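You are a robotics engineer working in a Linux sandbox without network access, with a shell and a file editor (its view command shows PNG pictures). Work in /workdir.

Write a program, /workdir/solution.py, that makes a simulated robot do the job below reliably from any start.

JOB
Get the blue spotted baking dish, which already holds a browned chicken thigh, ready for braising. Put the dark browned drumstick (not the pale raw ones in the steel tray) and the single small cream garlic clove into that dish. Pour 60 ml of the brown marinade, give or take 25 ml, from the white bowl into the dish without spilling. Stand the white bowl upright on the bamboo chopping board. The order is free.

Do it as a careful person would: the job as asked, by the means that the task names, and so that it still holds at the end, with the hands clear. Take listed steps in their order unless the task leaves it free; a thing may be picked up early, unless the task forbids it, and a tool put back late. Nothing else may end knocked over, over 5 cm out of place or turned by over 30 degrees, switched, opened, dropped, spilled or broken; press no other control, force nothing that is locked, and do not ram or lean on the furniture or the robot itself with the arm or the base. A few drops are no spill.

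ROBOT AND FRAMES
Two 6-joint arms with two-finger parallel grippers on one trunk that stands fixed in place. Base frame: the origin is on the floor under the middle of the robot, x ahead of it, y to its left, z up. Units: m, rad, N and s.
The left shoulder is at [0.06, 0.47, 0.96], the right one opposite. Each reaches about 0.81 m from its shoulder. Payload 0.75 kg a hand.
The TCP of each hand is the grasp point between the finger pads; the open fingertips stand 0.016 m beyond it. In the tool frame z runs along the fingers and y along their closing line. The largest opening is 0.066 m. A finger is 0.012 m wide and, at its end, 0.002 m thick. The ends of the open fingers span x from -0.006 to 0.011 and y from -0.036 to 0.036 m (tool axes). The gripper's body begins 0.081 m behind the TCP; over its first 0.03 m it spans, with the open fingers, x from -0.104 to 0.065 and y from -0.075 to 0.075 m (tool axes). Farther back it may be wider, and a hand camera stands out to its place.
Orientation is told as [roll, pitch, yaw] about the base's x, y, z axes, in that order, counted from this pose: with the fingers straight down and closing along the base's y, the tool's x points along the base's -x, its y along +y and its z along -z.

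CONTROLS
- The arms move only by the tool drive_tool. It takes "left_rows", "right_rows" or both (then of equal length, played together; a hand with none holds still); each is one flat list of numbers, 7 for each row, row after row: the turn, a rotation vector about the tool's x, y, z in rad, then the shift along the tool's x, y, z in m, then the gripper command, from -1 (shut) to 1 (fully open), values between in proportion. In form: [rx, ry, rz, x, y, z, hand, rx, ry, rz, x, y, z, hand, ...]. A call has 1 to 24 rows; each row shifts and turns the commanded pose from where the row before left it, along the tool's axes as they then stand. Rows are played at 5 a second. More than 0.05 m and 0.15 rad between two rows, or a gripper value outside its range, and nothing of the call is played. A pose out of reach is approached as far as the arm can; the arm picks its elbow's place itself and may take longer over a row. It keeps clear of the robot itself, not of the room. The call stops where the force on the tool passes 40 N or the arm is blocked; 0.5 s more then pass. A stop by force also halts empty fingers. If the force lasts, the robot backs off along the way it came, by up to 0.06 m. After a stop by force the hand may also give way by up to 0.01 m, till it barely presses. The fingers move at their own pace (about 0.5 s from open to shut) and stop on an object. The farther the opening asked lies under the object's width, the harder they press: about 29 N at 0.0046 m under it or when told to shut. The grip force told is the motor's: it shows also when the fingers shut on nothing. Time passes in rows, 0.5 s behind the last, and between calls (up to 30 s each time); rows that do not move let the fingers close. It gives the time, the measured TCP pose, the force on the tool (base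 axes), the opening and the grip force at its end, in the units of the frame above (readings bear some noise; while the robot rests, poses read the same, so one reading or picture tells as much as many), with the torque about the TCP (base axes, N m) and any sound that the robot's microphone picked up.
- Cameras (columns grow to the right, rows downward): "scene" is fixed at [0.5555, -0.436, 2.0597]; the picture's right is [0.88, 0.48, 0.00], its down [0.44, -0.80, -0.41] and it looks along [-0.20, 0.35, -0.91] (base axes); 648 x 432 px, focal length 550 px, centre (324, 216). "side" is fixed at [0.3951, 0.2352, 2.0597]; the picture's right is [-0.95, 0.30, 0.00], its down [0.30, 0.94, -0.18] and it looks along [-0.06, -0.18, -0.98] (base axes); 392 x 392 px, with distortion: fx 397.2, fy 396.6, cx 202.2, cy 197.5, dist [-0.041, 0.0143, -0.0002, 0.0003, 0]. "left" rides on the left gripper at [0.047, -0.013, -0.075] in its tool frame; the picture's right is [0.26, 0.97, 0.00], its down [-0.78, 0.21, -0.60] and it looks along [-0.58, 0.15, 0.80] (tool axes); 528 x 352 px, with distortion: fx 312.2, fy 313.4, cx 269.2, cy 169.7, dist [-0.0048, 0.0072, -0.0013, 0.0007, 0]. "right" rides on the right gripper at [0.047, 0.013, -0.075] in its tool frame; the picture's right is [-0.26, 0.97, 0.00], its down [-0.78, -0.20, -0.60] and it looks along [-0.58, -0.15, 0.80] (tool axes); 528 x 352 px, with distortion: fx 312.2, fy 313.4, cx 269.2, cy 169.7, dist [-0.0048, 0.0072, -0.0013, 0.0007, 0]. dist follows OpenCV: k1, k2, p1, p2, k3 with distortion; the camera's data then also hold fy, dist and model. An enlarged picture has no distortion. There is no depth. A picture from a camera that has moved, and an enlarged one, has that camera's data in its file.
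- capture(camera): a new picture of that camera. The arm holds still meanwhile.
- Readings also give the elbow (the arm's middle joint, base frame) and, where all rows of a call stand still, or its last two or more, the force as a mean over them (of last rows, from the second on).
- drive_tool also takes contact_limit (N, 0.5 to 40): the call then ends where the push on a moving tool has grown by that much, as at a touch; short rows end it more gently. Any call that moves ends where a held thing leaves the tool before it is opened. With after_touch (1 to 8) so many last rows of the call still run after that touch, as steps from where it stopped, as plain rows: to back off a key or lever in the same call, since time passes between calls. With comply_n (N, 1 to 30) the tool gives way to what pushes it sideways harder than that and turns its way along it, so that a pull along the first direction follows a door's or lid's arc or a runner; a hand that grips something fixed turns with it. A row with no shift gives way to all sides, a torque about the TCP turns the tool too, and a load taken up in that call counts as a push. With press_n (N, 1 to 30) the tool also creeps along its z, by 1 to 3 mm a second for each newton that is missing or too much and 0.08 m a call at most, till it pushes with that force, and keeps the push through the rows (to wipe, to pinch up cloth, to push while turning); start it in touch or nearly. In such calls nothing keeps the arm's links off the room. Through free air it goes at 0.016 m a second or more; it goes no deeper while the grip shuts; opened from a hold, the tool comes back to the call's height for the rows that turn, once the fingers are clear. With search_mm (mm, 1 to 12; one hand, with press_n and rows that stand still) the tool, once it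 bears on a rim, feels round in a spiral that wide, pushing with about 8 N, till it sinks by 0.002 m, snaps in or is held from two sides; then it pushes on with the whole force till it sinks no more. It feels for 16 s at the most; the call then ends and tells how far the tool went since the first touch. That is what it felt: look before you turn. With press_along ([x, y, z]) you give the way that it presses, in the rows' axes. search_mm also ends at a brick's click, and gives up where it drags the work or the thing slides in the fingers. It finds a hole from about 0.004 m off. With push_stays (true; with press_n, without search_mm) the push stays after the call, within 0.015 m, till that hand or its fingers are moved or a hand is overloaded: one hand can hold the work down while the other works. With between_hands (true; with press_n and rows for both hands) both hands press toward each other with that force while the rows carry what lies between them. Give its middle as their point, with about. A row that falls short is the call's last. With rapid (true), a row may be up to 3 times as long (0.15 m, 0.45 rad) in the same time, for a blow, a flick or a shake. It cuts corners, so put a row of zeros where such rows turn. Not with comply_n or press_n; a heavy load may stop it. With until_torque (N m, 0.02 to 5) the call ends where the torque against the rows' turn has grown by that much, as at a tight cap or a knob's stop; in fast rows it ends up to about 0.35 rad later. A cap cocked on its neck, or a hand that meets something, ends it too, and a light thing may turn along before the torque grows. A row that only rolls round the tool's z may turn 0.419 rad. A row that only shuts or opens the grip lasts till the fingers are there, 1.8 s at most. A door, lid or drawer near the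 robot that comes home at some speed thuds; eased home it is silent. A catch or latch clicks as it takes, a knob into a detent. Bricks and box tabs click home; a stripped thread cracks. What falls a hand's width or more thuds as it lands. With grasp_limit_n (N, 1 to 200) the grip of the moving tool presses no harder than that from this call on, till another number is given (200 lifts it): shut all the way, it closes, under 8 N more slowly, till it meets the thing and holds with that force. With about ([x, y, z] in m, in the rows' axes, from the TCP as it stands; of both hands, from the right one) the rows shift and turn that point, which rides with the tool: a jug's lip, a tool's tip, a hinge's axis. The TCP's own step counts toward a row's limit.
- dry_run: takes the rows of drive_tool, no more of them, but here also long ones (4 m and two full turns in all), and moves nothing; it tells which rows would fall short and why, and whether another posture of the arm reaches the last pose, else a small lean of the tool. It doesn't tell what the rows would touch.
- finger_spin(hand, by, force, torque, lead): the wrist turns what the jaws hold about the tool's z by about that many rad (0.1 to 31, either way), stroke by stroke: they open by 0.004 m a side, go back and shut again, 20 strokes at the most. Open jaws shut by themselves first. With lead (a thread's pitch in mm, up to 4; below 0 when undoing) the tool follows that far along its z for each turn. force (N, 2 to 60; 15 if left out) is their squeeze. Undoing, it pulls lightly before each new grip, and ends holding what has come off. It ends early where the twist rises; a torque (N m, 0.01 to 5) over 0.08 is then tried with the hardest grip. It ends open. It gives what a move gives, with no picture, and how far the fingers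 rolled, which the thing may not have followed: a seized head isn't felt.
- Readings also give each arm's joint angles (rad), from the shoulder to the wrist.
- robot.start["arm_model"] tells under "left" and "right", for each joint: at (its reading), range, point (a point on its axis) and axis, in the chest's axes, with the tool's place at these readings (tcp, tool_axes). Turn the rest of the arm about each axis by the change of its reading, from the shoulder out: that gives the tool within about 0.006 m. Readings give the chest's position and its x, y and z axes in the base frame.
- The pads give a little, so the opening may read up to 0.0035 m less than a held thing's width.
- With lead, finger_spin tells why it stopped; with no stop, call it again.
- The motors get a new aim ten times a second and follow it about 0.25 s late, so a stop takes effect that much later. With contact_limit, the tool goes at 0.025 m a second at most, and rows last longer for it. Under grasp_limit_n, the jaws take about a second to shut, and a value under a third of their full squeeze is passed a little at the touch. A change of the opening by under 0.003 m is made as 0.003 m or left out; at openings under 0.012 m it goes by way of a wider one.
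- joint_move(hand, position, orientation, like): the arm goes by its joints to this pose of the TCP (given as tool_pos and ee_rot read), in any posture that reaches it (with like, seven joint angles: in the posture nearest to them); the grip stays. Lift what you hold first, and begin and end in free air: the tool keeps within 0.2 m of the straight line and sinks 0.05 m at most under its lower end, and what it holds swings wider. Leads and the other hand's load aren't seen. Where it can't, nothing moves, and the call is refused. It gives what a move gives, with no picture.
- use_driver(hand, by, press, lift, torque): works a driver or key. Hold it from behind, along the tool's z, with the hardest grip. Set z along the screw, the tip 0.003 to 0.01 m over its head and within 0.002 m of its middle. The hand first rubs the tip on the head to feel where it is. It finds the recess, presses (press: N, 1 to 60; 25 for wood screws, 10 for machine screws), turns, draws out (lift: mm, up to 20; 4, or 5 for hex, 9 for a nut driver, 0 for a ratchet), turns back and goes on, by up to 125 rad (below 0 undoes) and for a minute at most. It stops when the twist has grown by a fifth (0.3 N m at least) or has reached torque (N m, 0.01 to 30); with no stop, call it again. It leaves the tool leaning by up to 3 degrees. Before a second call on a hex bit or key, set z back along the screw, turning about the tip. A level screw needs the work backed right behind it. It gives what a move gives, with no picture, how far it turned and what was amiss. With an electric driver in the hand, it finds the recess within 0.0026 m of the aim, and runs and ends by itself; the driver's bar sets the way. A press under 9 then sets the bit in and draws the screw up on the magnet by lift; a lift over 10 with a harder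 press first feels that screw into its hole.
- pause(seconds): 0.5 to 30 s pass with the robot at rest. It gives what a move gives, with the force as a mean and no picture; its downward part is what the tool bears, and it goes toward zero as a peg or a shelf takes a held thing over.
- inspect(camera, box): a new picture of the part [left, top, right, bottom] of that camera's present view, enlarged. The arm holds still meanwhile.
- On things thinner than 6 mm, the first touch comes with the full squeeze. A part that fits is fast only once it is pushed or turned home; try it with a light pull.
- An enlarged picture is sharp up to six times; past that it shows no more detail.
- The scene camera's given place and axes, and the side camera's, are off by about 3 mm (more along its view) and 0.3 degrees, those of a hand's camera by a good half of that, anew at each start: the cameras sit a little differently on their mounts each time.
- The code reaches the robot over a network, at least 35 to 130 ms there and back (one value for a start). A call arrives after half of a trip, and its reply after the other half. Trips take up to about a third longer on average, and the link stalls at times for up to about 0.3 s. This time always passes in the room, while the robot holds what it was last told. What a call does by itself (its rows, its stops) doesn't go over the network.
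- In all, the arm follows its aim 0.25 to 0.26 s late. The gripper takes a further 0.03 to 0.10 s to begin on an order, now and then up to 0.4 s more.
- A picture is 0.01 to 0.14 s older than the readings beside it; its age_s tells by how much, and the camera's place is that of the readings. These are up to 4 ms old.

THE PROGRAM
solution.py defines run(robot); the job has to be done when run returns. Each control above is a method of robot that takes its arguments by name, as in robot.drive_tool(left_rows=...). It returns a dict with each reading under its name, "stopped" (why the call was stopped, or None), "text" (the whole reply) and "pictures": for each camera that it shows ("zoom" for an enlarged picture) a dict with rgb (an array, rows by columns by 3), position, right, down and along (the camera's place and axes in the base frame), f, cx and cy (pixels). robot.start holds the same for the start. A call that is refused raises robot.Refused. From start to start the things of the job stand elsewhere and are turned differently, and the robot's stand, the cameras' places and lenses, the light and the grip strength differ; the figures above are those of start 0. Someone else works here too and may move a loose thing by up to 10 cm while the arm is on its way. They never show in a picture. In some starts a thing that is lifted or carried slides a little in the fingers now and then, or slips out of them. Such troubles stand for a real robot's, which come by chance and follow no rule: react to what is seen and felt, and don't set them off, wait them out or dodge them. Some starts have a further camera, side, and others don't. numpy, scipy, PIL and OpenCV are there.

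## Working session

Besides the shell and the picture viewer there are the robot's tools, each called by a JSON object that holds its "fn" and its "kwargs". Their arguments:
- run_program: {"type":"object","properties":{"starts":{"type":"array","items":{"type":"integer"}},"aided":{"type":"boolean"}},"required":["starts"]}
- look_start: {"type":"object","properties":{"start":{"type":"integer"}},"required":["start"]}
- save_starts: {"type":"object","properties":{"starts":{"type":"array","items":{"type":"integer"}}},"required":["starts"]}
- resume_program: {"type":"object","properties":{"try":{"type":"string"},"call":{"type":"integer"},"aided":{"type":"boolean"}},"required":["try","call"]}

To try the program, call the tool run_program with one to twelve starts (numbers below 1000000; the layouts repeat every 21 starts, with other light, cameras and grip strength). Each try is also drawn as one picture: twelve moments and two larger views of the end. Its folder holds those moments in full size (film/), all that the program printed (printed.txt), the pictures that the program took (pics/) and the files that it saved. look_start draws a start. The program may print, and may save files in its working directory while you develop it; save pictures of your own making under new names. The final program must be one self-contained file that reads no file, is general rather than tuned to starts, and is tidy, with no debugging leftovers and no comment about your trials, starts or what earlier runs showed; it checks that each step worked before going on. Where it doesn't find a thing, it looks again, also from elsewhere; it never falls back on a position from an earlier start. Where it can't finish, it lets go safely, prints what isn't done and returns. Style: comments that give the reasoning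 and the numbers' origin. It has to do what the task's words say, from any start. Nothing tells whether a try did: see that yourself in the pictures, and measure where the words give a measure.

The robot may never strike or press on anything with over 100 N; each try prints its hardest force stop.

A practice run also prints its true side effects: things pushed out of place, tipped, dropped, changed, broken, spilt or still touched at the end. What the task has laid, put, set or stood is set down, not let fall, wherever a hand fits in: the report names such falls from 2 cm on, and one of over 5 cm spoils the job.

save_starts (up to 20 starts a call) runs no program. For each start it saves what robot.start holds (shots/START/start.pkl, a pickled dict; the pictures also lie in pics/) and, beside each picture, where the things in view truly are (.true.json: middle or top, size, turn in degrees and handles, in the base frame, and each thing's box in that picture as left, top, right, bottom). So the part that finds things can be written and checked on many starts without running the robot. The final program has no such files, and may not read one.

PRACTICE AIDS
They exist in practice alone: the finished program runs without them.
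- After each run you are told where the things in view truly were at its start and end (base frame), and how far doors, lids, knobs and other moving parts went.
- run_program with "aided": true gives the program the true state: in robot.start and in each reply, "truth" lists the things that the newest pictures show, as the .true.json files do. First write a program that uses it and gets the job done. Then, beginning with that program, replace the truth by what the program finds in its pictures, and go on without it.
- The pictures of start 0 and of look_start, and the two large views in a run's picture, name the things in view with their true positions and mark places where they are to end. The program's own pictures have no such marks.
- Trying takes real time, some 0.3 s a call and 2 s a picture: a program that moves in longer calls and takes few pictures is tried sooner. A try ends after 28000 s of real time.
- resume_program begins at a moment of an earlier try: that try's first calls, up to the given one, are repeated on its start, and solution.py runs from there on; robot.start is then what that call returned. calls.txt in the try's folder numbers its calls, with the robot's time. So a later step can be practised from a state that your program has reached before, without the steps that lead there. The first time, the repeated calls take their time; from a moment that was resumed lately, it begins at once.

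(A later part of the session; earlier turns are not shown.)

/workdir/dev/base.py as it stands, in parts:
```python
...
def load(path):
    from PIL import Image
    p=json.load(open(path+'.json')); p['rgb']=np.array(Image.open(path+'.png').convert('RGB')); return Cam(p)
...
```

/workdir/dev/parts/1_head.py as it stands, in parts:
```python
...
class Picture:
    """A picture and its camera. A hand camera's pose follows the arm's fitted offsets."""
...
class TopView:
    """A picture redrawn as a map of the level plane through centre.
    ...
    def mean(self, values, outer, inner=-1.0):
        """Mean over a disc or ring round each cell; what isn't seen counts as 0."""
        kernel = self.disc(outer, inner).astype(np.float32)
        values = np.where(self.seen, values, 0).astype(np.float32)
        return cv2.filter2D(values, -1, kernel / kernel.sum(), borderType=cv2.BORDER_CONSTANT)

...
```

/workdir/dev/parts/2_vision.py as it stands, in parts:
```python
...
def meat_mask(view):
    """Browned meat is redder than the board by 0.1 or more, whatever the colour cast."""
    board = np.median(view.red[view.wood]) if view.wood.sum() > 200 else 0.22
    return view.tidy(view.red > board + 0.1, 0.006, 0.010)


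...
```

```bash
cd /workdir; cat > dev/t6.py <<'E'
import sys,json,glob,pickle,time
exec(open('/workdir/dev/parts/1_head.py').read()+open('/workdir/dev/parts/2_vision.py').read())
np.set_printoptions(precision=2,suppress=True,linewidth=160)
for s in range(0,40,3):
    st=pickle.load(open(f'/workdir/shots/{s}/start.pkl','rb')); T={}
    for f in glob.glob(f'/workdir/shots/{s}/pics/*.true.json'):
        d=json.load(open(f)); d=d if isinstance(d,list) else d.get('things',d)
        for t in d: T[t['name']]=t
    for cam in('scene','side'):
        p=Picture(st['pictures'][cam]); view=TopView(p,np.array([.5,-.05,.94]),.45,.0015); m=meat_mask(view); lab,n=ndimage.label(m); line=f'{s} {cam} wood {np.median(view.red[view.wood]):.2f} {np.median(view.light[view.wood]):.2f}'
        for l in range(1,n+1):
            b=lab==l; a=b.sum()*.0015**2*1e4
            if a>15:
                c=view.points[b].mean(0); rel=c[:2]-T['spotted baking dish']['centre'][:2]
                if abs(rel[0])<.3: line+=f' | {rel} a{a:.0f} r{np.median(view.red[b]):.2f} w{np.median(view.warm[b]):.2f} l{np.median(view.light[b]):.2f}'
        print(line)
E
python3 dev/t6.py | cut -c1-260
```

```text
0 scene wood 0.23 4.80 | [-0.04  0.35] a80 r0.45 w0.26 l3.76 | [-0.02  0.05] a72 r0.57 w0.23 l4.11 | [ 0.14 -0.19] a49 r0.50 w0.28 l4.19 | [0.2  0.31] a32 r0.40 w0.39 l4.43 | [0.3 0.3] a32 r0.40 w0.30 l4.29
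0 side wood 0.21 4.84 | [-0.04  0.34] a74 r0.35 w0.20 l3.95 | [-0.02  0.04] a60 r0.53 w0.23 l4.19 | [ 0.14 -0.19] a50 r0.43 w0.28 l4.30 | [0.2  0.32] a28 r0.37 w0.40 l4.49 | [0.3 0.3] a27 r0.36 w0.30 l4.37
3 scene wood 0.18 4.82 | [-0.02  0.05] a106 r0.47 w0.19 l4.10 | [ 0.15 -0.2 ] a91 r0.47 w0.26 l4.11 | [0.23 0.27] a29 r0.36 w0.31 l4.25
3 side wood 0.22 4.83 | [-0.02  0.05] a65 r0.56 w0.26 l4.09 | [0.05 0.41] a79 r0.43 w0.27 l3.74 | [ 0.13 -0.19] a48 r0.47 w0.30 l4.29 | [0.2  0.32] a27 r0.38 w0.41 l4.48 | [0.29 0.3 ] a29 r0.38 w0.31 l4.35
6 scene wood 0.19 4.52 | [-0.    0.05] a23 r0.47 w0.15 l3.64 | [ 0.16 -0.17] a56 r0.42 w0.32 l4.02 | [ 0.3  -0.04] a64 r0.47 w0.14 l3.58
6 side wood 0.19 4.83 | [-0.02  0.04] a60 r0.49 w0.20 l4.15 | [ 0.14 -0.2 ] a54 r0.41 w0.27 l4.31 | [0.2  0.32] a33 r0.35 w0.38 l4.45 | [0.3 0.3] a30 r0.34 w0.26 l4.30
9 scene wood 0.16 4.58 | [-0.01  0.05] a27 r0.43 w0.16 l3.62 | [ 0.15 -0.18] a55 r0.37 w0.28 l4.00 | [ 0.29 -0.03] a53 r0.50 w0.08 l3.60
9 side wood 0.23 4.90 | [-0.02  0.04] a61 r0.55 w0.24 l4.19 | [0.06 0.37] a58 r0.35 w0.19 l3.95 | [ 0.14 -0.2 ] a48 r0.46 w0.28 l4.34 | [0.2  0.32] a34 r0.39 w0.40 l4.50
12 scene wood 0.18 4.60 | [-0.01  0.06] a29 r0.45 w0.16 l3.67 | [ 0.15 -0.16] a61 r0.40 w0.30 l4.09 | [0.21 0.37] a20 r0.33 w0.31 l4.16 | [ 0.29 -0.02] a57 r0.52 w0.11 l3.64
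12 side wood 0.19 4.81 | [-0.02  0.05] a59 r0.50 w0.20 l4.07 | [0.01 0.42] a61 r0.32 w0.15 l3.85 | [ 0.14 -0.19] a48 r0.41 w0.25 l4.29 | [0.2  0.32] a31 r0.35 w0.37 l4.45
15 scene wood 0.21 4.76 | [0.02 0.06] a24 r0.43 w0.14 l4.16 | [ 0.14 -0.19] a90 r0.46 w0.23 l4.26 | [0.24 0.26] a59 r0.37 w0.28 l4.27
15 side wood 0.17 4.79 | [-0.04  0.38] a29 r0.28 w0.12 l3.77 | [-0.02  0.05] a61 r0.49 w0.18 l4.05 | [ 0.14 -0.19] a48 r0.40 w0.22 l4.18 | [0.2  0.32] a33 r0.33 w0.35 l4.42 | [0.3  0.31] a32 r0.32 w0.25 l4.27
18 scene wood 0.18 4.85 | [-0.03  0.08] a113 r0.47 w0.22 l4.24 | [ 0.13 -0.19] a79 r0.49 w0.30 l4.30 | [0.21 0.28] a30 r0.33 w0.29 l4.23
18 side wood 0.18 4.93 | [-0.02  0.05] a60 r0.49 w0.18 l4.25 | [0.01 0.43] a33 r0.50 w0.39 l3.74 | [ 0.14 -0.19] a48 r0.40 w0.23 l4.41 | [0.21 0.32] a27 r0.34 w0.34 l4.47
21 scene wood 0.21 4.92 | [-0.05  0.33] a16 r0.39 w0.23 l3.86 | [-0.    0.04] a40 r0.49 w0.21 l3.95 | [ 0.15 -0.19] a74 r0.44 w0.32 l4.19
21 side wood 0.23 4.88 | [-0.03  0.33] a33 r0.36 w0.19 l3.96 | [-0.02  0.05] a62 r0.56 w0.24 l4.15 | [ 0.13 -0.2 ] a49 r0.47 w0.28 l4.32 | [0.2  0.31] a33 r0.40 w0.41 l4.43 | [0.3  0.03] a37 r0.46 w0.09 l4.00 | [0.3 0.3] a32 r0.39 w0.30 l4.32
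24 scene wood 0.18 4.82 | [-0.03  0.06] a89 r0.50 w0.20 l4.06 | [ 0.14 -0.19] a67 r0.44 w0.27 l4.23 | [0.22 0.3 ] a37 r0.34 w0.29 l4.16
24 side wood 0.21 4.87 | [-0.01  0.05] a60 r0.52 w0.21 l4.11 | [0.05 0.41] a76 r0.35 w0.19 l3.86 | [ 0.14 -0.19] a50 r0.44 w0.26 l4.35 | [0.2  0.32] a30 r0.36 w0.37 l4.49 | [0.3 0.3] a29 r0.36 w0.27 l4.36
27 scene wood 0.20 4.96 | [-0.02  0.05] a90 r0.50 w0.27 l4.31 | [ 0.14 -0.2 ] a66 r0.47 w0.35 l4.41 | [0.22 0.27] a34 r0.35 w0.37 l4.31
27 side wood 0.24 4.84 | [-0.02  0.04] a60 r0.55 w0.23 l4.10 | [0.07 0.39] a26 r0.36 w0.19 l3.87 | [ 0.14 -0.2 ] a51 r0.47 w0.30 l4.31 | [0.2  0.32] a37 r0.40 w0.40 l4.41 | [0.3 0.3] a35 r0.40 w0.30 l4.26
30 scene wood 0.20 4.84 | [-0.04  0.08] a110 r0.50 w0.22 l4.21 | [ 0.13 -0.18] a92 r0.50 w0.30 l4.13 | [0.21 0.3 ] a30 r0.39 w0.35 l4.34
30 side wood 0.19 4.86 | [-0.01  0.05] a61 r0.52 w0.21 l4.17 | [0.06 0.37] a53 r0.34 w0.17 l3.80 | [ 0.14 -0.19] a48 r0.43 w0.25 l4.29 | [0.21 0.32] a27 r0.35 w0.37 l4.51
33 scene wood 0.19 4.85 | [-0.02  0.06] a98 r0.49 w0.22 l4.09 | [ 0.14 -0.2 ] a63 r0.50 w0.27 l4.31 | [0.2  0.28] a35 r0.34 w0.33 l4.41 | [0.28 0.28] a19 r0.36 w0.28 l4.35
33 side wood 0.22 4.86 | [-0.02  0.05] a64 r0.56 w0.19 l4.05 | [0.01 0.41] a72 r0.41 w0.17 l3.83 | [ 0.14 -0.19] a48 r0.47 w0.23 l4.30 | [0.2  0.31] a33 r0.39 w0.35 l4.44
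36 scene wood 0.18 4.84 | [-0.01  0.04] a38 r0.45 w0.15 l3.84 | [ 0.14 -0.18] a74 r0.40 w0.29 l4.10
36 side wood 0.17 4.90 | [-0.04  0.39] a22 r0.37 w0.23 l3.75 | [-0.02  0.06] a69 r0.50 w0.23 l4.21 | [ 0.14 -0.19] a48 r0.44 w0.27 l4.35 | [0.21 0.32] a23 r0.33 w0.39 l4.56 | [0.29 0.3 ] a29 r0.33 w0.29 l4.45
39 scene wood 0.20 4.81 | [-0.03  0.07] a107 r0.50 w0.23 l4.11 | [ 0.14 -0.19] a79 r0.50 w0.31 l4.23 | [0.22 0.28] a34 r0.36 w0.31 l4.10
39 side wood 0.19 4.79 | [-0.02  0.05] a62 r0.50 w0.22 l4.03 | [0.01 0.41] a43 r0.32 w0.18 l3.85 | [ 0.14 -0.19] a47 r0.42 w0.25 l4.29 | [0.21 0.32] a32 r0.35 w0.37 l4.38 | [0.3  0.03] a32 r0.40 w0.06 l3.99
```

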